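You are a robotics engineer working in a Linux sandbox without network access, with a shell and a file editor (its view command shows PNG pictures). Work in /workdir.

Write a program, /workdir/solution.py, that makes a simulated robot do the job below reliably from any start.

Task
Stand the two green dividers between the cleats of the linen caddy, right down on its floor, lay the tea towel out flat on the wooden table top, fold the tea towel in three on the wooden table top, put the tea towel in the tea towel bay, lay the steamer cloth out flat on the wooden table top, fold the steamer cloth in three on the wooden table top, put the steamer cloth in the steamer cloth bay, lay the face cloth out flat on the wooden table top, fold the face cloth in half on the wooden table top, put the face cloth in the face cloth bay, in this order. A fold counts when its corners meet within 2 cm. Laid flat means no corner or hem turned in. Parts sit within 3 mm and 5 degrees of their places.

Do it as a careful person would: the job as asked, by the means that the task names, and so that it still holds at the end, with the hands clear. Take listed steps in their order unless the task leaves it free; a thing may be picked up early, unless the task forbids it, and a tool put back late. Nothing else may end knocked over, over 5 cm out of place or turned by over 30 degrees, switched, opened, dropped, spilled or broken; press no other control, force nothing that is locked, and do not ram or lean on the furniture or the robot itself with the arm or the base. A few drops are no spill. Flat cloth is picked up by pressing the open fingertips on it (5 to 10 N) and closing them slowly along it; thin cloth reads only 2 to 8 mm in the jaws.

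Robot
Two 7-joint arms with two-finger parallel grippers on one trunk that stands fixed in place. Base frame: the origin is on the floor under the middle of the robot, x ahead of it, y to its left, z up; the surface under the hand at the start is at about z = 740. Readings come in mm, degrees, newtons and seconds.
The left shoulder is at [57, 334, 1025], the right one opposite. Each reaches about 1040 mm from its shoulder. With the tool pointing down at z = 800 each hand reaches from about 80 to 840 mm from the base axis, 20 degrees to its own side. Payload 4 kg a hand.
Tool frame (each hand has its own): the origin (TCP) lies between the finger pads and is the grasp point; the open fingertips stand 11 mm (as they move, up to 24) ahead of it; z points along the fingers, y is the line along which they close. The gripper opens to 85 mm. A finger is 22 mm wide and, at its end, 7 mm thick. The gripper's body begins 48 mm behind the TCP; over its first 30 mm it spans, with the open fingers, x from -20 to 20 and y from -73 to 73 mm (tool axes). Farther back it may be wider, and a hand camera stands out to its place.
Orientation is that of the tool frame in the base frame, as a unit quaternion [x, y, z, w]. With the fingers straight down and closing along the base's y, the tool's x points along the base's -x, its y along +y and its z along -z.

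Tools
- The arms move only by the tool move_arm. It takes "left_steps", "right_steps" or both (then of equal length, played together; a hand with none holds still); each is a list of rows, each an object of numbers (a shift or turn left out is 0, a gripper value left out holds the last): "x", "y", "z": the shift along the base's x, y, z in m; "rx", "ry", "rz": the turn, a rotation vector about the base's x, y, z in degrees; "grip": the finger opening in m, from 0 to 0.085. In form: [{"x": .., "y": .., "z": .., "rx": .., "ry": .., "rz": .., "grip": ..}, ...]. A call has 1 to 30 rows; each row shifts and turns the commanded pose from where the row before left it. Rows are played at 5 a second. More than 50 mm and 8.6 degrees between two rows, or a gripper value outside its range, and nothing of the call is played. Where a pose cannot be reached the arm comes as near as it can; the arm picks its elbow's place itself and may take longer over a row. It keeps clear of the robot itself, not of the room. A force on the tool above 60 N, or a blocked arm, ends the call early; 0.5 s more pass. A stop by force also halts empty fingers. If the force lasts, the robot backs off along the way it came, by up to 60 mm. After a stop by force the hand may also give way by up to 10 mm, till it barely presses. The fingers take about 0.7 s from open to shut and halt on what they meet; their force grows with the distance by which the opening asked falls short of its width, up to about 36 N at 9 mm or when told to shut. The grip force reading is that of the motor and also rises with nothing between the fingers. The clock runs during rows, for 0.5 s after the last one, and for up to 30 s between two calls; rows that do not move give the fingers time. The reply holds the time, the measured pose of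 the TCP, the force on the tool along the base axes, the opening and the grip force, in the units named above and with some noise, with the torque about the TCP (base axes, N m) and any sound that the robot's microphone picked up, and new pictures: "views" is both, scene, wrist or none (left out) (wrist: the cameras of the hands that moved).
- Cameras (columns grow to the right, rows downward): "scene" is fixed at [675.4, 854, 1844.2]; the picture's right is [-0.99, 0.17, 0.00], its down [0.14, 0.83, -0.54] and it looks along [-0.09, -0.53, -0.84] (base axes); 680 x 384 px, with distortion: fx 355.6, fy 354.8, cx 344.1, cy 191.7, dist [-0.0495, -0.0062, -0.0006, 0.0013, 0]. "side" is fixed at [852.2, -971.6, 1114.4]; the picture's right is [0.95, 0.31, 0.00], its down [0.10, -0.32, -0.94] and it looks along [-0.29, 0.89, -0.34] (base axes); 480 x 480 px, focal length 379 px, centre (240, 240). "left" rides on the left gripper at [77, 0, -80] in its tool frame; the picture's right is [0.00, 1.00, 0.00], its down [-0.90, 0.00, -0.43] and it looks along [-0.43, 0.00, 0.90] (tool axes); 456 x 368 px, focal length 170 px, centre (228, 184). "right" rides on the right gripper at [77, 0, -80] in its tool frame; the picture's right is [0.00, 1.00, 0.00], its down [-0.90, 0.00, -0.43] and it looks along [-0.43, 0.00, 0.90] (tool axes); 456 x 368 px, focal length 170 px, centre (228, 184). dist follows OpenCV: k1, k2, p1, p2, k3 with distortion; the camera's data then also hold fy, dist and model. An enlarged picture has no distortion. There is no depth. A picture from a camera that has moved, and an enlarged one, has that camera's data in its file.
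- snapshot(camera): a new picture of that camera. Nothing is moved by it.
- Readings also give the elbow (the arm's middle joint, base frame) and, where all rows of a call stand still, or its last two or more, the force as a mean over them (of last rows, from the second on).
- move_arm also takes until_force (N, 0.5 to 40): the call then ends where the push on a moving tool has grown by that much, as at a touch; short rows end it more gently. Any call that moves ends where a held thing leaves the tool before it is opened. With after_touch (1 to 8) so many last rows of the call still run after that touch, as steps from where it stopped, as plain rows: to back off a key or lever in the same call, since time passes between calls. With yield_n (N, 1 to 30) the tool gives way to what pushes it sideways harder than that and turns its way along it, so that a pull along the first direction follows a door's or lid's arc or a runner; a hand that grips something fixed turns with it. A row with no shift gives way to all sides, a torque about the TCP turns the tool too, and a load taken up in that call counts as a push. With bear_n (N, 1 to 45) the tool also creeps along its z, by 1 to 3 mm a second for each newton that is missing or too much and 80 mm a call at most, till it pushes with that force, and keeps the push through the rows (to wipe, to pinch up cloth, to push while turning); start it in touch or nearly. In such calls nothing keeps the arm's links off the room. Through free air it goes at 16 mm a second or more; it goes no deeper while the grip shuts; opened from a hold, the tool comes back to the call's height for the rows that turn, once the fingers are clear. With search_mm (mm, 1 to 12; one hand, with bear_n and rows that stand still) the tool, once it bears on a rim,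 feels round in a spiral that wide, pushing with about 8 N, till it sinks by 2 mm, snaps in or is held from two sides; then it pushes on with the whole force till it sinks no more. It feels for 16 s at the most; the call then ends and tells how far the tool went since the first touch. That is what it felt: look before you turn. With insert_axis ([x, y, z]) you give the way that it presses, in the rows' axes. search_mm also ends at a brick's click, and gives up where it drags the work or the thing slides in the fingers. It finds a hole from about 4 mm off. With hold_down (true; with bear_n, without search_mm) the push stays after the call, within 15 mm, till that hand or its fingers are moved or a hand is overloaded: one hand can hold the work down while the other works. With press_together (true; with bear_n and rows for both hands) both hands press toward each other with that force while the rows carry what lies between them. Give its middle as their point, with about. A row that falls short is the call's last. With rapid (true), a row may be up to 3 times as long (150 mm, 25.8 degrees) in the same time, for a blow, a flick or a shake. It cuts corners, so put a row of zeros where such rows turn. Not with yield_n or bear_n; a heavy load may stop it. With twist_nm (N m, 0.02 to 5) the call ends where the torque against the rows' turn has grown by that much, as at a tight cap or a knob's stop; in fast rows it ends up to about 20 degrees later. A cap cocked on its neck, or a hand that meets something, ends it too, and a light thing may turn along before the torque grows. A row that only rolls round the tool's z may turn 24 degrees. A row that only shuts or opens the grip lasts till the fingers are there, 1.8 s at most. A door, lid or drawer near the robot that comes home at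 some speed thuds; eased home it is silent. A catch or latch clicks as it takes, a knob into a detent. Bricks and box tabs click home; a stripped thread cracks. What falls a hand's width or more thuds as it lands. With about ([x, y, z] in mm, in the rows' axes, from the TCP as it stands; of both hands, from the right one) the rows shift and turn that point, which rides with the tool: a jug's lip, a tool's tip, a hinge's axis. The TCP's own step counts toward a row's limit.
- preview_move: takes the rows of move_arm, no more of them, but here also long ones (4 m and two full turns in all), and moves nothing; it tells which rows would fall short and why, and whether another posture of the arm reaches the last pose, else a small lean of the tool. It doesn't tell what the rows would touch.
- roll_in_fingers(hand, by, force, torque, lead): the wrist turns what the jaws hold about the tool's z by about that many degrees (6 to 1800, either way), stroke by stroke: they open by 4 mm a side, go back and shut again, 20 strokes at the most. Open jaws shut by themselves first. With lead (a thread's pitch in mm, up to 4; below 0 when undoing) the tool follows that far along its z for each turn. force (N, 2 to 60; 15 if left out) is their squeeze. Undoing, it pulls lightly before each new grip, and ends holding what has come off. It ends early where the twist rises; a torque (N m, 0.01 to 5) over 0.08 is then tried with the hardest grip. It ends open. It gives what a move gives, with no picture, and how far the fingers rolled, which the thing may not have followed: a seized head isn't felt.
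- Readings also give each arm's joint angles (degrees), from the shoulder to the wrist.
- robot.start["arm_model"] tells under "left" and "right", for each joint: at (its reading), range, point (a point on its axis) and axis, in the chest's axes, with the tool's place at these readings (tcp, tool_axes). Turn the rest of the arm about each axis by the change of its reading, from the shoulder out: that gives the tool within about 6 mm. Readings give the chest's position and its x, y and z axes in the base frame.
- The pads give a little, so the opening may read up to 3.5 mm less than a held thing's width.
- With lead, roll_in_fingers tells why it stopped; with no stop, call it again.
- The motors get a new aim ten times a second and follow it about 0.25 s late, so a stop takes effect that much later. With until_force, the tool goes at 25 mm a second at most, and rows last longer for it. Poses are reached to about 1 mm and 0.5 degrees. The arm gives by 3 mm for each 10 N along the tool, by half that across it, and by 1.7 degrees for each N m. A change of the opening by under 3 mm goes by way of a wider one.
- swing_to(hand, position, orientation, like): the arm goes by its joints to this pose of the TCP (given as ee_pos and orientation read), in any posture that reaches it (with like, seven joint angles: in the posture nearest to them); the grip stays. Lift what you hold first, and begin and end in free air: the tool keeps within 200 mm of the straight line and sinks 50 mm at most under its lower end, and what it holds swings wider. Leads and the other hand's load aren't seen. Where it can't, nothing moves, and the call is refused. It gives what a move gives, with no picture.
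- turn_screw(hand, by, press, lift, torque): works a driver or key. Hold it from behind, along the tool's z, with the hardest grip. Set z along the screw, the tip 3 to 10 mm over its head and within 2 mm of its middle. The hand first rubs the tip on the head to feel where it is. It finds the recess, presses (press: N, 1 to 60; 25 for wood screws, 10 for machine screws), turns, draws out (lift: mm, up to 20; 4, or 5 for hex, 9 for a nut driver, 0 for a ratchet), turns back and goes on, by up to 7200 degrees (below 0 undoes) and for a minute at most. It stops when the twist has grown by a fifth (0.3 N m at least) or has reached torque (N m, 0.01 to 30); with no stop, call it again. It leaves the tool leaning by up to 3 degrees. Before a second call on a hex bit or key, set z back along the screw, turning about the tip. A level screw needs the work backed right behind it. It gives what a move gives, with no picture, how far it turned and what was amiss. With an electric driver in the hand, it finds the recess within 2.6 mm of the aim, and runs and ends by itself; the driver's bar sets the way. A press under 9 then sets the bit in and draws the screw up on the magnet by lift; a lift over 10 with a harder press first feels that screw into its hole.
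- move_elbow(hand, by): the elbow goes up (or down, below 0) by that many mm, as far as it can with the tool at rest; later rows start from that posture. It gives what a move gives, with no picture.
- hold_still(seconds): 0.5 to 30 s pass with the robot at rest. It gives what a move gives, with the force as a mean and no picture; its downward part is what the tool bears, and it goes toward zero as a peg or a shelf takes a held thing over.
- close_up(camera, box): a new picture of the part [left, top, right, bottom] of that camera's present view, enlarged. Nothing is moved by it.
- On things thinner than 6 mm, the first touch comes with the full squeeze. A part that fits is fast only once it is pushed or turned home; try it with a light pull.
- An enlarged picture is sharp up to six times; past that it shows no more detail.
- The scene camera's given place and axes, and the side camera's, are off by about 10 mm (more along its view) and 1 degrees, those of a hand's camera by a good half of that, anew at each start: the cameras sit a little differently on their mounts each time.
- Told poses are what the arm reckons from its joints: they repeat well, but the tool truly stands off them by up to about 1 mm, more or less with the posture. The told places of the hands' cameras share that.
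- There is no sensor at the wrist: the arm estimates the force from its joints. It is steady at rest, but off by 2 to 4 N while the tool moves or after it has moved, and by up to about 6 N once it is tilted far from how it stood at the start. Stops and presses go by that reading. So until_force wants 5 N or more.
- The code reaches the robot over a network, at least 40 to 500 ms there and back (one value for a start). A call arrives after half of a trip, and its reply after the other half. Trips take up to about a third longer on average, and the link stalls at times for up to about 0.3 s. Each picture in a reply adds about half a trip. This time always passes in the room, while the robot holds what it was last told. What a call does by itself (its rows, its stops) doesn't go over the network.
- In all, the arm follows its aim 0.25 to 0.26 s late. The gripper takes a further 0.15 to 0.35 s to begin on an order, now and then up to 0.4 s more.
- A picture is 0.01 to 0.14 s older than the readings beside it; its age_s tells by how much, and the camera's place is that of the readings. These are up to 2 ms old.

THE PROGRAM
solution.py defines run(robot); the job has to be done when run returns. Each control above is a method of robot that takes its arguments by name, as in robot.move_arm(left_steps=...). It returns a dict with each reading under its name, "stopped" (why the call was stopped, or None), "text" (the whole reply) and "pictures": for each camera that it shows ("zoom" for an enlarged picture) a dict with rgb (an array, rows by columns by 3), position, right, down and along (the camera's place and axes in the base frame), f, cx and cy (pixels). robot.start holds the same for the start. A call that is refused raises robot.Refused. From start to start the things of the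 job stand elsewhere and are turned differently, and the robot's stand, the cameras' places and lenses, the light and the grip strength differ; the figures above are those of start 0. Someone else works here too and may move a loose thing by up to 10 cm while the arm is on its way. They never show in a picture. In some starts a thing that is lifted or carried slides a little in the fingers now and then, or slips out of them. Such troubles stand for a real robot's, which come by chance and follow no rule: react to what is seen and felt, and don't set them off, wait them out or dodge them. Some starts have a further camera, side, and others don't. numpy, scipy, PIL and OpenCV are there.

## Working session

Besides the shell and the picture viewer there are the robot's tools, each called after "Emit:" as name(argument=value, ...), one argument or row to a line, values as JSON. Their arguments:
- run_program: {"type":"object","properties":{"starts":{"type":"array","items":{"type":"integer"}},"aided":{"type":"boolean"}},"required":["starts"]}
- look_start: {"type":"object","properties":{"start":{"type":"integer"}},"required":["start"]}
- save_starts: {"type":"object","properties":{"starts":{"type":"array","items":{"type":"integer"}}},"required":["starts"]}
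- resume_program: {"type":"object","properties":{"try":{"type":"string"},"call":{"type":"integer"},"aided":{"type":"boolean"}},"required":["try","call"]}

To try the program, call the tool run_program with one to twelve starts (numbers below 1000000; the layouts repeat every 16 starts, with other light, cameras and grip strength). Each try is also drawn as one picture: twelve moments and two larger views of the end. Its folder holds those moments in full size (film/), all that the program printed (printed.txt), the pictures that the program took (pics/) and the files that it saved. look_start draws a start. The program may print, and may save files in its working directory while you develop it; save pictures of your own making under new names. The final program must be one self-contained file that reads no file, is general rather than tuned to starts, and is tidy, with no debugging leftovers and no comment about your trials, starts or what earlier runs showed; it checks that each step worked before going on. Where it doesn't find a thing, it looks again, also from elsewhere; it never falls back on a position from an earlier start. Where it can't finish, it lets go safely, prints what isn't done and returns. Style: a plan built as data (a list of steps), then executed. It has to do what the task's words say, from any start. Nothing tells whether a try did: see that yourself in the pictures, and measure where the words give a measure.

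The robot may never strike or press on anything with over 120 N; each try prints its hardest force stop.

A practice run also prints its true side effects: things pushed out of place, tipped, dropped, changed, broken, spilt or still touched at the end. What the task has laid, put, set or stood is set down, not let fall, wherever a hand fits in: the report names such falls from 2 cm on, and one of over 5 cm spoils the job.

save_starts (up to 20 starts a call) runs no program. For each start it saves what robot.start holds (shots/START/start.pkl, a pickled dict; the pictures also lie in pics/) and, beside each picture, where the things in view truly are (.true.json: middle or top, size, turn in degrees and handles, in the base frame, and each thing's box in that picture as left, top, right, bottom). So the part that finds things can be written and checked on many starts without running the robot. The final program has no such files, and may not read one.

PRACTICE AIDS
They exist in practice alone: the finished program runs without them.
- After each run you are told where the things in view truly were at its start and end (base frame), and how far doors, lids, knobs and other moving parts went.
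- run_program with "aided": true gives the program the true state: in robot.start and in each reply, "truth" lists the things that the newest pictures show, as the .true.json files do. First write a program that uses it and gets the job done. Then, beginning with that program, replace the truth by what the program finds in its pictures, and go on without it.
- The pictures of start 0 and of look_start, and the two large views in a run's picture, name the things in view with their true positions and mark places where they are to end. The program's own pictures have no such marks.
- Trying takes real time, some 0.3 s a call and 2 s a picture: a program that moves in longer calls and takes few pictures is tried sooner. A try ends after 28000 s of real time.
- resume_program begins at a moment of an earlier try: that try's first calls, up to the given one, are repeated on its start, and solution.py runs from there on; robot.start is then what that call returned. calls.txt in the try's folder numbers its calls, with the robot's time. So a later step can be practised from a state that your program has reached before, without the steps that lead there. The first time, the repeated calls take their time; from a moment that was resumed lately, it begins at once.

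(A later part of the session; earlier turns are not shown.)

```bash
cd /workdir; ls dev; wc -l dev/p[0-9]_*.py; cat dev/p0_head.py dev/p1_arms.py
```

```text
an1.py
an10.py
an11.py
an12.py
an13.py
an14.py
an15.py
an16.py
an17.py
an2.py
an3.py
an4.py
an5.py
an6.py
an7.py
an8.py
an9.py
base.py
bays.py
both.sh
corners.py
dbg.py
dv.py
e1.py
e2.py
e3.py
e4.py
e5.py
e6.py
e7.py
e8.py
ed.py
folds.py
foldstat.py
grips.py
lab.py
lib.py
lk.sh
looks.py
mends.py
mock.py
mont.py
old_p5_cloth.py
p0_head.py
p1_arms.py
p2_view.py
p3_bench.py
p4_dividers.py
p5_shape.py
p6_grip.py
p7_cloth.py
p8_plan.py
r1.py
r2.py
rs.py
seq.py
slips.py
stows.py
stows2.py
v1.py
v2.py
v3.py
variants.py
x10.py
x11.py
x12.py
x13.py
x14.py
x15.py
x5.py
x7.py
x8.py
x9.py
   58 dev/p0_head.py
  202 dev/p1_arms.py
  179 dev/p2_view.py
  209 dev/p3_bench.py
  256 dev/p4_dividers.py
  145 dev/p5_shape.py
  219 dev/p6_grip.py
  392 dev/p7_cloth.py
   38 dev/p8_plan.py
 1698 total
"""Fit the dividers into the linen caddy, then flatten, fold and stow three cloths."""
import itertools
import math
from collections import Counter, namedtuple
from functools import cached_property

import cv2
import numpy as np
from scipy.ndimage import gaussian_filter1d, minimum_filter1d
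from scipy.optimize import least_squares
from scipy.spatial.transform import Rotation

HANDS = ("left", "right")
UP = np.array([0.0, 0.0, 1.0])


class Trouble(Exception):
    """A step did not work out as planned."""


class Undone(Trouble):
    """A cloth is no longer flat or folded, so its steps start over."""


def unit(v):
    v = np.asarray(v, float)
    return v / max(np.linalg.norm(v), 1e-9)


def length(v):
    return float(np.linalg.norm(v))


def across(v):
    """The plane vector v turned a quarter to the left."""
    return np.array([-v[1], v[0]])


def at(xy, z):
    return np.array([xy[0], xy[1], z], float)


def heading(v):
    return math.degrees(math.atan2(v[1], v[0]))


def bearing(degrees):
    return np.array([math.cos(math.radians(degrees)), math.sin(math.radians(degrees))])


def turned(v, degrees):
    cos, sin = bearing(degrees)
    return cos * v + sin * across(v)


def wrap(degrees, period=360.0):
    return (degrees + period / 2) % period - period / 2


# ---------------------------------------------------------------- arms

Pose = namedtuple("Pose", "pos rot grip", defaults=(None, None, None))

WRIST_TO_TCP = 309.5
UPPER_ARM, FOREARM, ARM_RADIUS = 421.0, 314.5, 60.0
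TIP = 24.0
HAND_BALLS = np.array([(0, 20, -2, 20), (0, -20, -2, 20), (0, 34, -55, 32), (0, -34, -55, 32), (0, 0, -120, 50), (82, 0, -85, 30),
                       (60, 0, -185, 36), (-55, 0, -125, 30), (0, 0, -200, 50), (0, 0, -255, 50)], float)
BODY_RADII = np.r_[HAND_BALLS[:, 3], np.full(9, ARM_RADIUS)]


def tool(yaw=0.0, pitch=0.0, roll=0.0):
    """Fingers down, camera on the side that yaw points to; pitch swings the fingertips to that side, roll to the left."""
    return Rotation.from_euler("ZYX", [yaw, -pitch, 180.0 + roll], degrees=True)


def yaw_of(pose):
    return heading(pose.rot.apply([0, -1, 0])) - 90


def slant(rot):
    """How far the fingers point off straight down, in radians."""
    return math.acos(min(-rot.apply(UP)[2], 1))


def tips_of(pose):
    return pose.pos + TIP * pose.rot.apply(UP)


def raised(pose, height, grip=None):
    return Pose(pose.pos + height * UP, pose.rot, grip)


def pivoted(pose, point, axis, degrees):
    """The pose turned about an axis through a point."""
    turn = Rotation.from_rotvec(degrees * np.asarray(axis), degrees=True)
    return Pose(point + turn.apply(pose.pos - point), turn * pose.rot, pose.grip)


def shifted(pose, shift):
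    return pose._replace(pos=pose.pos + shift)


def between(start, end, share):
    turn = (end.rot * start.rot.inv()).as_rotvec()
    return Pose(start.pos + share * (end.pos - start.pos), Rotation.from_rotvec(share * turn) * start.rot)


def balls(pose):
    """Centres of the balls that enclose a hand."""
    return pose.pos + pose.rot.apply(HAND_BALLS[:, :3])


def room(one, other):
    """The least room between two arms, given as the centres of their balls at the same moments."""
    return float((np.linalg.norm(one[:, :, None] - other[:, None], axis=-1) - BODY_RADII[:, None] - BODY_RADII).min())


class Arms:
    """Moves both arms through absolute poses and knows what they can reach."""

    def __init__(self, robot):
        self.robot = robot
        self.state = dict(robot.start)
        self.model = robot.start["arm_model"]
        self.chest = np.array(robot.start["chest position"], float)
        self.shoulder = {h: self.chest + self.model[h]["point"][1] for h in HANDS}
        self.aim = {h: self.measured(h) for h in HANDS}
        self.grip = {h: self.opening(h) for h in HANDS}

    def measured(self, hand):
        return Pose(np.array(self.state[hand + "_ee_pos"], float), Rotation.from_quat(self.state[hand + "_orientation"]))

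    def opening(self, hand):
        return self.state[hand + "_opening"]

    def holds(self, hand):
        return self.grip[hand] == 0 and self.opening(hand) > 0.5

    def force(self, hand):
        return np.array(self.state[hand + "_force"], float)

    def azimuth(self, hand, place):
        return heading(place[:2] - self.shoulder[hand][:2])

    def limb(self, hand, pose):
        """The places of the elbow, held up, and of the wrist."""
        span = pose.pos - WRIST_TO_TCP * pose.rot.apply(UP) - self.shoulder[hand]
        along = (UPPER_ARM ** 2 - FOREARM ** 2 + span @ span) / (2 * length(span))
        upward = unit(UP - unit(span)[2] * unit(span))
        elbow = along * unit(span) + math.sqrt(max(UPPER_ARM ** 2 - along ** 2, 0)) * upward
        return self.shoulder[hand] + elbow, self.shoulder[hand] + span

    def slack(self, hand, pose):
        """Room left before the pose is out of reach with the elbow up, in mm or degrees; below 0 if it is."""
        (camera_side, _, fingers), (elbow, wrist) = pose.rot.as_matrix().T, self.limb(hand, pose)
        reach = length(wrist - self.shoulder[hand])
        sideways = at(across(bearing(self.azimuth(hand, wrist))), 0)
        wrist_bend = math.degrees(math.acos(np.clip(unit(wrist - elbow) @ fingers, -1, 1)))
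        twist = math.degrees(math.atan2(camera_side @ sideways, camera_side @ np.cross(fingers, sideways)))
        return min(715 - reach, reach - 265, 108 - wrist_bend, 155 - abs(twist))

    def body(self, hand, pose):
        """Centres of the balls that enclose a hand and its arm."""
        elbow, wrist = self.limb(hand, pose)
        return np.r_[balls(pose), np.linspace(wrist, elbow, 6), np.linspace(elbow, self.shoulder[hand], 7)[1:4]]

    def sweep(self, hand, poses):
        """The balls of an arm at three moments of each leg of a path."""
        return np.array([self.body(hand, between(*leg, share)) for leg in itertools.pairwise(poses) for share in (1 / 3, 2 / 3, 1)])

    def gap(self, poses):
        """The room between the two arms with their hands in these poses."""
        return room(*(self.body(hand, pose)[None] for hand, pose in poses.items()))

    def path_gap(self, paths):
        """The least room between the arms while both hands run through their poses in step."""
        return room(*(self.sweep(hand, poses) for hand, poses in paths.items()))

    def forward(self, hand, joints):
        """Tool pose and Jacobian for joint angles in degrees."""
        model = self.model[hand]
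        rot, shift, axes, points = np.eye(3), np.zeros(3), [], []
        for axis, point, turn in zip(np.array(model["axis"]), np.array(model["point"]), np.radians(joints - model["at"])):
            axes.append(rot @ axis)
            points.append(rot @ point + shift)
            step = Rotation.from_rotvec(unit(axis) * turn).as_matrix()
            rot, shift = rot @ step, shift + rot @ (point - step @ point)
        tcp = rot @ model["tcp"] + shift
        jacobian = np.vstack([np.cross(axes, tcp - points).T / 300, np.transpose(axes)])
        return Pose(tcp + self.chest, Rotation.from_matrix(rot @ np.transpose(model["tool_axes"]))), jacobian

    def posture(self, hand, pose):
        """Joint angles that reach the pose with the elbow straight up."""
        joints = np.array([-heading(pose.pos - self.shoulder[hand]), 25, 0, 85, 0, 60, 0], float)
        if self.model[hand]["axis"][0][2] > 0:
            joints[0] *= -1
        free = [0, 1, 3, 4, 5, 6]
        for _ in range(60):
            now, jacobian = self.forward(hand, joints)
            error = np.r_[(pose.pos - now.pos) / 300, (pose.rot * now.rot.inv()).as_rotvec()]
            if length(error) < 1e-3:
                break
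            j = jacobian[:, free]
            joints[free] += np.clip(np.degrees(j.T @ np.linalg.solve(j @ j.T + 0.003 * np.eye(6), error)), -15, 15)
        return wrap(joints)

    def swing(self, hand, pose):
        """Go to the pose by the joints, ending with the elbow up."""
        self.state.update(self.robot.swing_to(hand=hand, position=pose.pos.tolist(), orientation=pose.rot.as_quat().tolist(),
                                              like=self.posture(hand, pose).tolist()))
        self.aim[hand] = self.measured(hand)

    def rows(self, paths, speed, rapid):
        """Rows that take the hands through their waypoints in step; leaves aim at the ends."""
        shift_limit, turn_limit = (149.0, 25.0) if rapid else (49.5, 8.4)
        rows = {h: [] for h in paths}
        for leg in itertools.zip_longest(*paths.values(), fillvalue=Pose()):
            changes = {}
            for hand, goal in zip(paths, leg):
                start = self.aim[hand]
                end = Pose(start.pos if goal.pos is None else goal.pos, start.rot if goal.rot is None else goal.rot)
                changes[hand] = (end.pos - start.pos, (end.rot * start.rot.inv()).as_rotvec(degrees=True), goal.grip)
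                self.aim[hand] = end
            count = max(1, *(math.ceil(max(length(shift) / min(speed / 5, shift_limit), length(turn) / turn_limit) - 1e-6)
                             for shift, turn, _ in changes.values()))
            for hand, (shift, turn, grip) in changes.items():
                row = dict(zip(("x", "y", "z", "rx", "ry", "rz"), (np.r_[shift / 1000, turn] / count).tolist()))
                if grip is not None:
                    row["grip"], self.grip[hand] = grip / 1000, grip
                rows[hand] += [row] * count
        return rows

    def move(self, paths, speed=250.0, **options):
        """Follow a pose or a list of poses with each hand named; tells whether they all arrived."""
        paths = {h: [p] if isinstance(p, Pose) else list(p) for h, p in paths.items()}
        rapid = speed > 250
        if rapid:
            options["rapid"] = True
        rows = self.rows(paths, speed, rapid)
        for first in range(0, max(map(len, rows.values())), 30):
            reply = self.robot.move_arm(**{h + "_steps": r[first:first + 30] for h, r in rows.items()}, **options)
            self.state.update(reply)
            if reply["stopped"] or "out of reach" in reply["text"]:
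                break
        astray = any(length(self.measured(hand).pos - self.aim[hand].pos) > 20 for hand in paths) and "bear_n" not in options
        self.aim.update({hand: self.measured(hand) for hand in paths})
        return not (reply["stopped"] or "out of reach" in reply["text"] or astray)

    def go(self, paths, speed=250.0):
        """A move that has to arrive."""
        if not self.move(paths, speed):
            raise Trouble("the arm did not get there: %s" % (self.state["stopped"] or "out of reach"))

    def settle(self, hand, pose):
        """Close in on a pose as exactly as the arm allows."""
        for _ in range(3):
            self.go({hand: [pose, Pose()]}, 100)
            if length(self.aim[hand].pos - pose.pos) < 0.7:
                break
```

```bash
cd /workdir; cat dev/p2_view.py dev/p3_bench.py
```

```text
# ---------------------------------------------------------------- pictures

HAND_OUTLINE = [(0.0, 0.66), (0.42, 0.66), (0.28, 0.42), (0.26, 0.12), (0.56, 0.12), (0.92, 0.42), (1.6, 0.62), (1.6, 1.3), (0.0, 1.3)]

WOOD, PINE, GREEN, BLUE, PINK, GREY = range(6)
COLOURS = np.array([(0.29, -0.24, 0.0), (0.13, -0.42, 0.10), (-0.33, -0.30, -0.08),
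                    (-0.28, 0.25, 0.0), (0.38, 0.09, 0.08), (0.01, -0.01, 0.14)], np.float32)


def disc(radius):
    return cv2.getStructuringElement(cv2.MORPH_ELLIPSE, (2 * round(radius) + 1,) * 2)


def morph(mask, operation, radius):
    return cv2.morphologyEx(mask.astype(np.uint8), operation, disc(radius)) > 0


def blobs(mask):
    """The connected parts of a mask, largest first."""
    _, labels, stats, _ = cv2.connectedComponentsWithStats(mask.astype(np.uint8))
    return (labels == 1 + k for k in np.argsort(-stats[1:, cv2.CC_STAT_AREA]))


def nearest(values, centres):
    return np.argmin([((values - centre) ** 2).sum(-1) for centre in centres], 0)


class Box(namedtuple("Box", "centre angle size")):
    """A rectangle on the table; its first size runs along the heading angle."""

    def point(self, local):
        along = bearing(self.angle)
        return self.centre + np.asarray(local, float) @ [along, across(along)]

    def local(self, xy):
        along = bearing(self.angle)
        return (xy - self.centre) @ np.transpose([along, across(along)])

    def holds(self, xy, margin=0.0):
        return np.all(np.abs(self.local(xy)) < np.array(self.size) / 2 + margin, axis=-1)

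    def corners(self, margin=0.0):
        return self.point(np.array([(-1, -1), (1, -1), (1, 1), (-1, 1)]) * (np.array(self.size) / 2 + margin))


class View:
    """One picture with the geometry of its hand camera; mount is the correction of the camera's told place."""

    def __init__(self, picture, mount, opening=85.0):
        self.picture, self.opening = picture, opening
        told = Rotation.from_matrix(np.transpose([picture[k] for k in ("right", "down", "along")]))
        self.axes = (told * Rotation.from_rotvec(mount[3:], degrees=True)).as_matrix()
        self.eye = picture["position"] + told.apply(mount[:3])
        self.focal = picture["f"]
        self.centre = np.array([picture["cx"], picture["cy"]]) - 0.5

    def pixels(self, points):
        local = (np.asarray(points, float) - self.eye) @ self.axes
        return local[..., :2] / np.maximum(local[..., 2:], 1.0) * self.focal + self.centre

    def on_level(self, pixels, z):
        slopes = (np.asarray(pixels, float) - self.centre) / self.focal
        rays = np.concatenate([slopes, np.ones_like(slopes[..., :1])], -1) @ self.axes.T
        return (self.eye + rays * (z - self.eye[2]) / rays[..., 2:])[..., :2]

    def clear_part(self):
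        """The pixels that the hand's own fingers do not cover."""
        clear = np.ones(self.picture["rgb"].shape[:2], np.uint8)
        outline = np.array(HAND_OUTLINE if self.opening > 80 else [(0.0, 0.08), (0.56, 0.08), *HAND_OUTLINE[5:]])
        for side in (1, -1):
            cv2.fillPoly(clear, [np.int32(outline * (side, 1) * self.focal + self.centre)], 0)
        return cv2.erode(clear, disc(1), borderValue=0)


class Plan:
    """A view redrawn as a map of one level: rows run along x, columns along y."""

    def __init__(self, view, low, high, z, cell=1.0):
        self.view, self.low, self.z, self.cell = view, np.array(low, float), z, cell
        xs, ys = (np.arange(a, b, cell) for a, b in zip(low, high))
        grid = np.stack(np.broadcast_arrays(xs[:, None], ys[None, :], z), -1)
        where = view.pixels(grid).astype(np.float32)
        self.rgb = cv2.remap(view.picture["rgb"], where, None, cv2.INTER_CUBIC)
        self.seen = cv2.remap(view.clear_part(), where, None, cv2.INTER_NEAREST) > 0

    def xy(self, cells):
        """Base-frame places of (column, row) cells."""
        return self.low + np.asarray(cells, float)[..., ::-1] * self.cell

    def cells(self, xy):
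        return ((np.asarray(xy, float) - self.low) / self.cell)[..., ::-1]

    def places(self, mask):
        return self.xy(np.argwhere(mask)[:, ::-1])

    def inside(self, polygon):
        return cv2.fillPoly(np.zeros(self.seen.shape, np.uint8), [np.int32(np.round(self.cells(polygon)))], 1) > 0

    def sample(self, image, xy):
        return cv2.remap(image.astype(np.float32), self.cells(xy).astype(np.float32), None, cv2.INTER_LINEAR)

    @cached_property
    def classes(self):
        """The nearest of COLOURS for each cell, -1 where unseen; the colours adapt to the light of this picture."""
        logs = np.log(cv2.GaussianBlur(self.rgb.astype(np.float32), (0, 0), 0.8) + 4)
        colour = np.stack([logs[..., 0] - logs[..., 1], logs[..., 2] - logs[..., 1], 0.25 * (logs.mean(-1) - 4.6)], -1)
        sample, centres = colour[self.seen][::17], COLOURS.copy()
        for _ in range(3):
            labels = nearest(sample, centres)
            for k in range(len(centres)):
                if (labels == k).sum() * self.cell ** 2 > 300:
                    centres[k] = COLOURS[k] + np.clip(np.median(sample[labels == k], 0) - COLOURS[k], -0.09, 0.09)
        return np.where(self.seen, nearest(colour, centres), -1)

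    def fit(self, image, box, patches, reaches):
        """Shift and turn a box until its patches (middle, size) frame bright parts of the image; also tells the share of each side that fits."""
        points, normals = [], []
        for (middle, size), axis, side in itertools.product(patches, (0, 1), (-1, 1)):
            normal = side * np.eye(2)[axis]
            for share in np.linspace(-0.35, 0.35, 9):
                points.append(middle + (normal / 2 + share * np.eye(2)[1 - axis]) * size)
                normals.append(normal)
        points, normals = np.array(points), np.array(normals)
        terms = np.c_[normals, np.radians(points[:, 0] * normals[:, 1] - points[:, 1] * normals[:, 0]), np.abs(normals)]
        for reach in reaches:
            steps = np.arange(-reach, reach + 0.1, 0.5)
            profiles = self.sample(cv2.GaussianBlur(image.astype(np.float32), (0, 0), 1.0), box.point(points[:, None] + steps[:, None] * normals[:, None]))
            fall = -np.gradient(profiles, axis=1)
            weights = np.maximum(fall - 0.6 * fall.max(1, keepdims=True), 0) + 1e-9
            offsets = weights @ steps / weights.sum(1)
            result = least_squares(lambda change: terms @ change - offsets, np.zeros(5), loss="soft_l1", f_scale=0.5)
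            box = box._replace(centre=box.point(result.x[:2]), angle=box.angle + result.x[2])
        fits = (np.abs(result.fun) < 1.2) & (fall.max(1) > 0.25 * np.median(fall.max(1))) & (np.abs(result.x[3:]).max() < 4.5)
        return box, fits.reshape(len(patches), 4, -1).mean((0, 2))

    def grain(self):
        grey = np.log(self.rgb.astype(np.float32).sum(-1) + 30)
        return cv2.GaussianBlur(grey, (0, 0), 1.0) - cv2.GaussianBlur(grey, (0, 0), 5.0)


def grain_matches(one, other, surface, search):
    """Places in two plans of equal extent at which the same patch of wood grain shows."""
    half = 20
    grains = [p.grain() for p in (one, other)]
    bare = [cv2.erode(np.uint8(morph(np.isin(p.classes, surface), cv2.MORPH_CLOSE, 2)), np.ones((2 * half + 15,) * 2), borderValue=0) for p in (one, other)]
    room = half + search
    pairs = []
    for r, c in itertools.product(*(range(room, n - room, half) for n in one.seen.shape)):
        if bare[0][r, c] and bare[1][r, c]:
            fit = cv2.matchTemplate(grains[1][r - room:r + room, c - room:c + room], grains[0][r - half:r + half, c - half:c + half], cv2.TM_CCOEFF_NORMED)
            _, best, _, (u, v) = cv2.minMaxLoc(fit)
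            if best > 0.5 and 0 < u < 2 * search and 0 < v < 2 * search:
                peak = [(a - b) / (2 * (a + b - 2 * best) - 1e-9) for a, b in (fit[v, [u - 1, u + 1]], fit[[v - 1, v + 1], u])]
                pairs.append([(c, r), (c + u - search + peak[0], r + v - search + peak[1])])
    return one.xy(np.reshape(pairs, (-1, 2, 2)) - 0.5)


def camera_mount(pictures, low, high, z, surface):
    """The correction of a hand camera's place that makes the table look the same in all these pictures."""
    mount = np.zeros(6)
    for search in (22, 4):
        plans = [Plan(View(p, mount), low, high, z, 1.3) for p in pictures]
        links = []
        for pair in itertools.combinations(range(len(plans)), 2):
            places = grain_matches(plans[pair[0]], plans[pair[1]], surface, search)
            links.append([(k, plans[k].view.pixels(np.insert(places[:, side], 2, z, 1))) for side, k in enumerate(pair)])

        def misfit(trial):
            views = [View(p, trial) for p in pictures]
            gaps = [views[i].on_level(a, z) - views[j].on_level(b, z) for (i, a), (j, b) in links]
            return np.r_[np.concatenate(gaps).ravel(), trial / (6, 6, 6, 0.7, 0.7, 0.7)]

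        for scale in (5.0, 1.0):
            mount = least_squares(misfit, mount, loss="cauchy", f_scale=scale, x_scale=(6, 6, 6, 1, 1, 1)).x
    if (np.abs(misfit(mount)) < 1).sum() < 120:
        raise Trouble("too little of the table shows to true the hand camera on it")
    return mount


# ---------------------------------------------------------------- the table and the caddy

CADDY_SIZE, CADDY_FLOOR, CADDY_RIM, CLEAT_HEIGHT = (481.0, 316.0), 6.0, 45.0, 33.0
DIVIDER_TOP, DIVIDER_HEIGHT = np.array([298.0, 12.0]), 43.0
SLOTS = {"far": 68.5, "near": -61.5}
Marks = namedtuple("Marks", "colour height patches")
LABELS = Marks(GREY, CADDY_FLOOR, [(np.array([along, 0.0]), np.array([32.0, 150.0])) for along in (-149.3, 3.6, 153.1)])
SEATED_DIVIDERS = Marks(GREEN, CADDY_FLOOR + DIVIDER_HEIGHT, [(np.array([along, 0.0]), DIVIDER_TOP[::-1]) for along in SLOTS.values()])
ROOM = ((130.0, -620.0), (1100.0, 1020.0))
COUNTER_CORNER = (40.0, 265.0)
CAMERA = (77.0, 0.0, -80.0)
PATIENCE = 3000.0


def find_table(plans):
    """The near right and far left corners of the wooden top in plans of equal extent."""
    wood = np.sum([p.classes == WOOD for p in plans], 0) > 0.5 * np.sum([p.seen for p in plans], 0)
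    top = next(blobs(morph(wood, cv2.MORPH_OPEN, 4)), None)
    if top is None or top.sum() * plans[0].cell ** 2 < 1e5:
        raise Trouble("no wooden table top in view")
    rows, columns = (np.flatnonzero(top.sum(axis) * plans[0].cell > 70) for axis in (1, 0))
    return plans[0].xy((columns[0], rows[0])), plans[0].xy((columns[-1], rows[-1]))


def find_caddy(view, z, marks):
    """The caddy, placed by the white labels on its floor or by the dividers in it; None if they do not show."""
    plan = Plan(view, *ROOM, z + marks.height, 3.0)
    marked = np.float32(plan.classes == marks.colour)
    ground = np.float32(plan.classes == PINE if marks is LABELS else plan.seen & (plan.classes != marks.colour))
    best = (0.0, None)
    for angle in range(-18, 19, 2):
        inner, border = np.zeros((2, 151, 151), np.float32)
        for middle, size in marks.patches:
            patch = Box(turned(middle, angle), angle, size)
            for stencil, margin in ((inner, 0), (border, 15)):
                cv2.fillPoly(stencil, [np.int32(patch.corners(margin)[:, ::-1] / plan.cell + 75.5)], 1)
        border -= inner
        score = cv2.filter2D(marked, -1, inner / inner.sum()) * cv2.filter2D(ground, -1, border / border.sum())
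        _, peak, _, cell = cv2.minMaxLoc(score)
        if peak > best[0]:
            best = (peak, Box(plan.xy(cell), angle, CADDY_SIZE))
    if best[0] < (0.25 if marks is LABELS else 0.45):
        return None
    plan = Plan(view, best[1].centre - 240, best[1].centre + 240, z + marks.height, 0.8)
    if marks is LABELS:
        caddy, shares = plan.fit(plan.rgb[..., 2], best[1], marks.patches, (7, 4, 3))
        return caddy if shares.mean() > 0.55 else None
    return plan.fit(plan.classes == GREEN, best[1], marks.patches, (14, 12))[0]


class Bench:
    """Knows the table and the caddy, and takes the hands and their cameras about over them."""

    def __init__(self, robot):
        self.robot = robot
        self.arms = Arms(robot)
        self.mount = {hand: np.zeros(6) for hand in HANDS}
        self.z = 740.0
        self.low, self.high = np.array(ROOM)
        self.caddy = None
        self.last_lay, self.history = {}, {}
        self.places, self.leading_edges, self.seated = {}, {}, set()
        self.misses, self.doubted = [], np.zeros(2)

    def has_time(self):
        return self.arms.state["clock"] < PATIENCE

    def stances(self, hand, tips, yaw, grip=None, level=False, pitch=0.0):
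        """The poses with the fingertips here, the nearest to this yaw and pitch first; level keeps both tips equally high."""
        axis = at(across(bearing(yaw if level else self.arms.azimuth(hand, tips))), 0)
        for lean in sorted(range(-32, 33 if tips[2] < self.z + 60 else 57, 4), key=abs):
            rot = Rotation.from_rotvec(-lean * axis, degrees=True) * tool(yaw, pitch)
            pose = Pose(tips + 11 * math.sin(slant(rot)) * UP - TIP * rot.apply(UP), rot, grip)
            if self.arms.slack(hand, pose) > 0 and self.clear(pose):
                yield pose

    def stance(self, hand, tips, yaw, grip=None, level=False, pitch=0.0):
        return next(self.stances(hand, tips, yaw, grip, level, pitch), None)

    def within_reach(self, hand, pose):
        """The pose itself, or one that leans enough to put the fingertips in the same place."""
        return pose if self.arms.slack(hand, pose) > -8 else self.stance(hand, tips_of(pose), yaw_of(pose), pose.grip) or pose

    def clear(self, pose):
        """Whether the hand's body stays off the table and off the counter at the table's near left corner."""
        (x, y, z), radius = balls(pose)[2:].T, HAND_BALLS[2:, 3]
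        at_counter = (x - radius < self.low[0] + COUNTER_CORNER[0]) & (y + radius > self.high[1] - COUNTER_CORNER[1])
        return not np.any(at_counter & (z - radius < self.z + 260) | (z - radius < self.z + 15))

    def on_table(self, xy, margin):
        """Whether a place is on the table and this far from the caddy."""
        return bool(np.all((self.low + 4 < xy) & (xy < self.high - 4))) and not self.caddy.holds(xy, margin)

    def approach(self, hand, goal, height):
        """Waypoints from where the hand is, not lower than this height on the way, to the goal."""
        start = self.arms.aim[hand]
        height = min(height, max(start.pos[2], goal.pos[2]) + length((goal.pos - start.pos)[:2]) / 2)
        first = self.within_reach(hand, raised(start, max(height - start.pos[2], 0)))
        last = self.within_reach(hand, raised(goal, max(height - goal.pos[2], 0), goal.grip))
        twists = [wrap(yaw_of(p) - self.arms.azimuth(hand, p.pos)) for p in (start, goal)]
        middle = between(first, last, 0.5)
        if abs(twists[0] - twists[1]) > 140 or self.arms.slack(hand, middle) < 0:
            tips = tips_of(middle)
            middle = self.stance(hand, tips, self.arms.azimuth(hand, tips) + np.mean(twists)) or middle
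        return [start, first, middle._replace(grip=goal.grip), last, goal]

    def travel(self, goals, height=120.0):
        """Take hands through free air to these poses, together or in turn so that they keep apart."""
        routes = {hand: self.approach(hand, goal, self.z + height) for hand, goal in goals.items()}
        for order in ([list(goals)], [[h] for h in goals], [[h] for h in reversed(goals)]):
            now, gaps = dict(self.arms.aim), []
            for group in order:
                gaps.append(self.arms.path_gap({h: routes[h] if h in group else [now[h]] * 5 for h in HANDS}))
                now.update({h: goals[h] for h in group})
            if min(gaps) > min(0.0, self.arms.gap(self.arms.aim) - 1):
                for group in order:
                    self.arms.go({hand: routes[hand][1:] for hand in group})
                return
        if all(length(self.arms.aim[h].pos - self.rest(h).pos) < 10 for h in HANDS):
            raise Trouble("the hands would meet")
        self.arms.go({hand: self.approach(hand, self.rest(hand), self.z + height)[1:] for hand in HANDS})
        self.travel(goals, height)

    def rest(self, hand):
        """A pose in which the hand is out of the other's way."""
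        side = self.caddy.centre[1] + (-20 if hand == "right" else 680)
        return Pose(np.array([self.caddy.centre[0] - 40, side, self.z + 230]), tool(0, 10))

    def camera_over(self, hand, xy, height, yaw=0.0, pitch=5.0):
        """A pose with the hand's camera this high over a place, or as near to it as the arm reaches."""
        outward = bearing(self.arms.azimuth(hand, xy))
        for nudge, lean in itertools.product((0, -40, 40, -80, 80, -140, 140, -220, -320, -450), (0, 7, -7, 14, 21, 28)):
            rot = Rotation.from_rotvec(-lean * at(across(outward), 0), degrees=True) * tool(yaw, pitch)
            pose = Pose(at(xy + nudge * outward, self.z + height) - rot.apply(CAMERA), rot, 85.0)
            if self.arms.slack(hand, pose) > 0 and self.clear(pose):
                return pose
        raise Trouble("no place to look from")

    def view(self, hand, around=None):
        """A new picture of the hand's camera, enlarged to these points if any are given."""
        if around is None:
            return View(self.robot.snapshot(camera=hand)["pictures"][hand], self.mount[hand], self.arms.opening(hand))
        pose = self.arms.measured(hand)
        slopes = (around - pose.pos - pose.rot.apply(CAMERA)) @ pose.rot.apply([(0, 1, 0), (-0.9, 0, -0.43), (-0.43, 0, 0.9)]).T
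        pixels = slopes[:, :2] / slopes[:, 2:] * 170 + (228, 184)
        half = min(max(np.ptp(pixels, axis=0) / (456, 368)) / 2 + 0.02, 0.5) * np.array([456, 368])
        middle = np.clip((pixels.min(0) + pixels.max(0)) / 2, half, (456, 368) - half)
        box = [round(v) for v in (*(middle - half), *(middle + half))]
        return View(self.robot.close_up(camera=hand, box=box)["pictures"]["zoom"], self.mount[hand])

    def survey(self):
        """Find the table and the caddy, and true each hand camera on pictures from several sides."""
        starts = {"left": (520, 400), "right": (520, -250)}
        for hand in HANDS:
            self.arms.swing(hand, Pose(at(starts[hand], self.z + 390), tool(0, 18)))
        views = {hand: [self.view(hand)] for hand in HANDS}
        self.low, self.high = find_table([Plan(views[h][0], *ROOM, self.z, 4.0) for h in HANDS])
        self.caddy = find_caddy(views["right"][0], self.z, LABELS)
        if self.caddy is None:
            self.search_caddy(LABELS)
        centres = {"left": self.caddy.centre + (20, 640), "right": self.caddy.centre}
        for offset, height, yaw, pitch in (((20, 60), 330, 75, 15), ((-90, 0), 300, 0, 25), ((70, -60), 310, -75, 15)):
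            self.travel({hand: self.camera_over(hand, centres[hand] + offset, height, yaw, pitch) for hand in HANDS})
            for hand in HANDS:
                views[hand].append(self.view(hand))
        self.feel_table(Plan(views["left"][2], self.low, self.high, self.z, 4.0))
        floor = self.caddy.corners(20)
        areas = {"left": ((self.low[0], floor[:, 1].max()), self.high, self.z, (WOOD,)),
                 "right": (floor.min(0), floor.max(0), self.z + CADDY_FLOOR, (PINE, GREY))}
        for hand in HANDS:
            self.mount[hand] = camera_mount([v.picture for v in views[hand]], *areas[hand])
        self.low, self.high = find_table([Plan(View(v.picture, self.mount[h]), *ROOM, self.z, 4.0) for h in HANDS for v in views[h]])

    def feel_table(self, plan):
        """Touch a bare spot of the table to learn its height."""
        room = cv2.distanceTransform(np.pad(np.uint8(plan.classes == WOOD), 1), cv2.DIST_L2, 3)[1:-1, 1:-1] * plan.cell
        spots = plan.places(room > min(70, 0.8 * room.max()))
        spot = spots[np.argmin(np.linalg.norm(spots - self.arms.aim["left"].pos[:2], axis=1))]
        above = self.stance("left", at(spot, self.z + 22), yaw_of(self.arms.aim["left"]), 0.0)
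        self.travel({"left": above})
        if self.arms.move({"left": raised(above, -50)}, 25, until_force=7):
            raise Trouble("the table is not where it seemed")
        self.z = tips_of(self.arms.measured("left"))[2]
        self.arms.go({"left": raised(above, 150)})

    def search_caddy(self, marks):
        """Look for the caddy with the right hand, from more than one place if need be; gives the view that shows it."""
        first = self.caddy.centre if self.caddy else np.array([560.0, -200.0])
        for offset, height, yaw in (((0, 0), 340, 90), ((0, 0), 450, 0), ((0, 120), 480, 0), ((0, -120), 480, 0)):
            self.travel({"right": self.camera_over("right", first + offset, height, yaw, 8)})
            view = self.view("right")
            caddy = find_caddy(view, self.z, marks)
            if caddy:
                self.caddy = caddy
                return view
        raise Trouble("the caddy is not to be found")

    def free_hands(self):
        """Set down whatever is still held, and lift the hands."""
        for hand in HANDS:
            now = self.arms.aim[hand]
            if self.arms.holds(hand):
                self.arms.move({hand: raised(now, self.z - tips_of(now)[2])}, 25, until_force=8)
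                self.arms.move({hand: Pose(grip=30.0)})
            now = self.arms.aim[hand]
            if tips_of(now)[2] < self.z + 60:
                self.arms.move({hand: self.within_reach(hand, raised(now, 70))}, 120)
```

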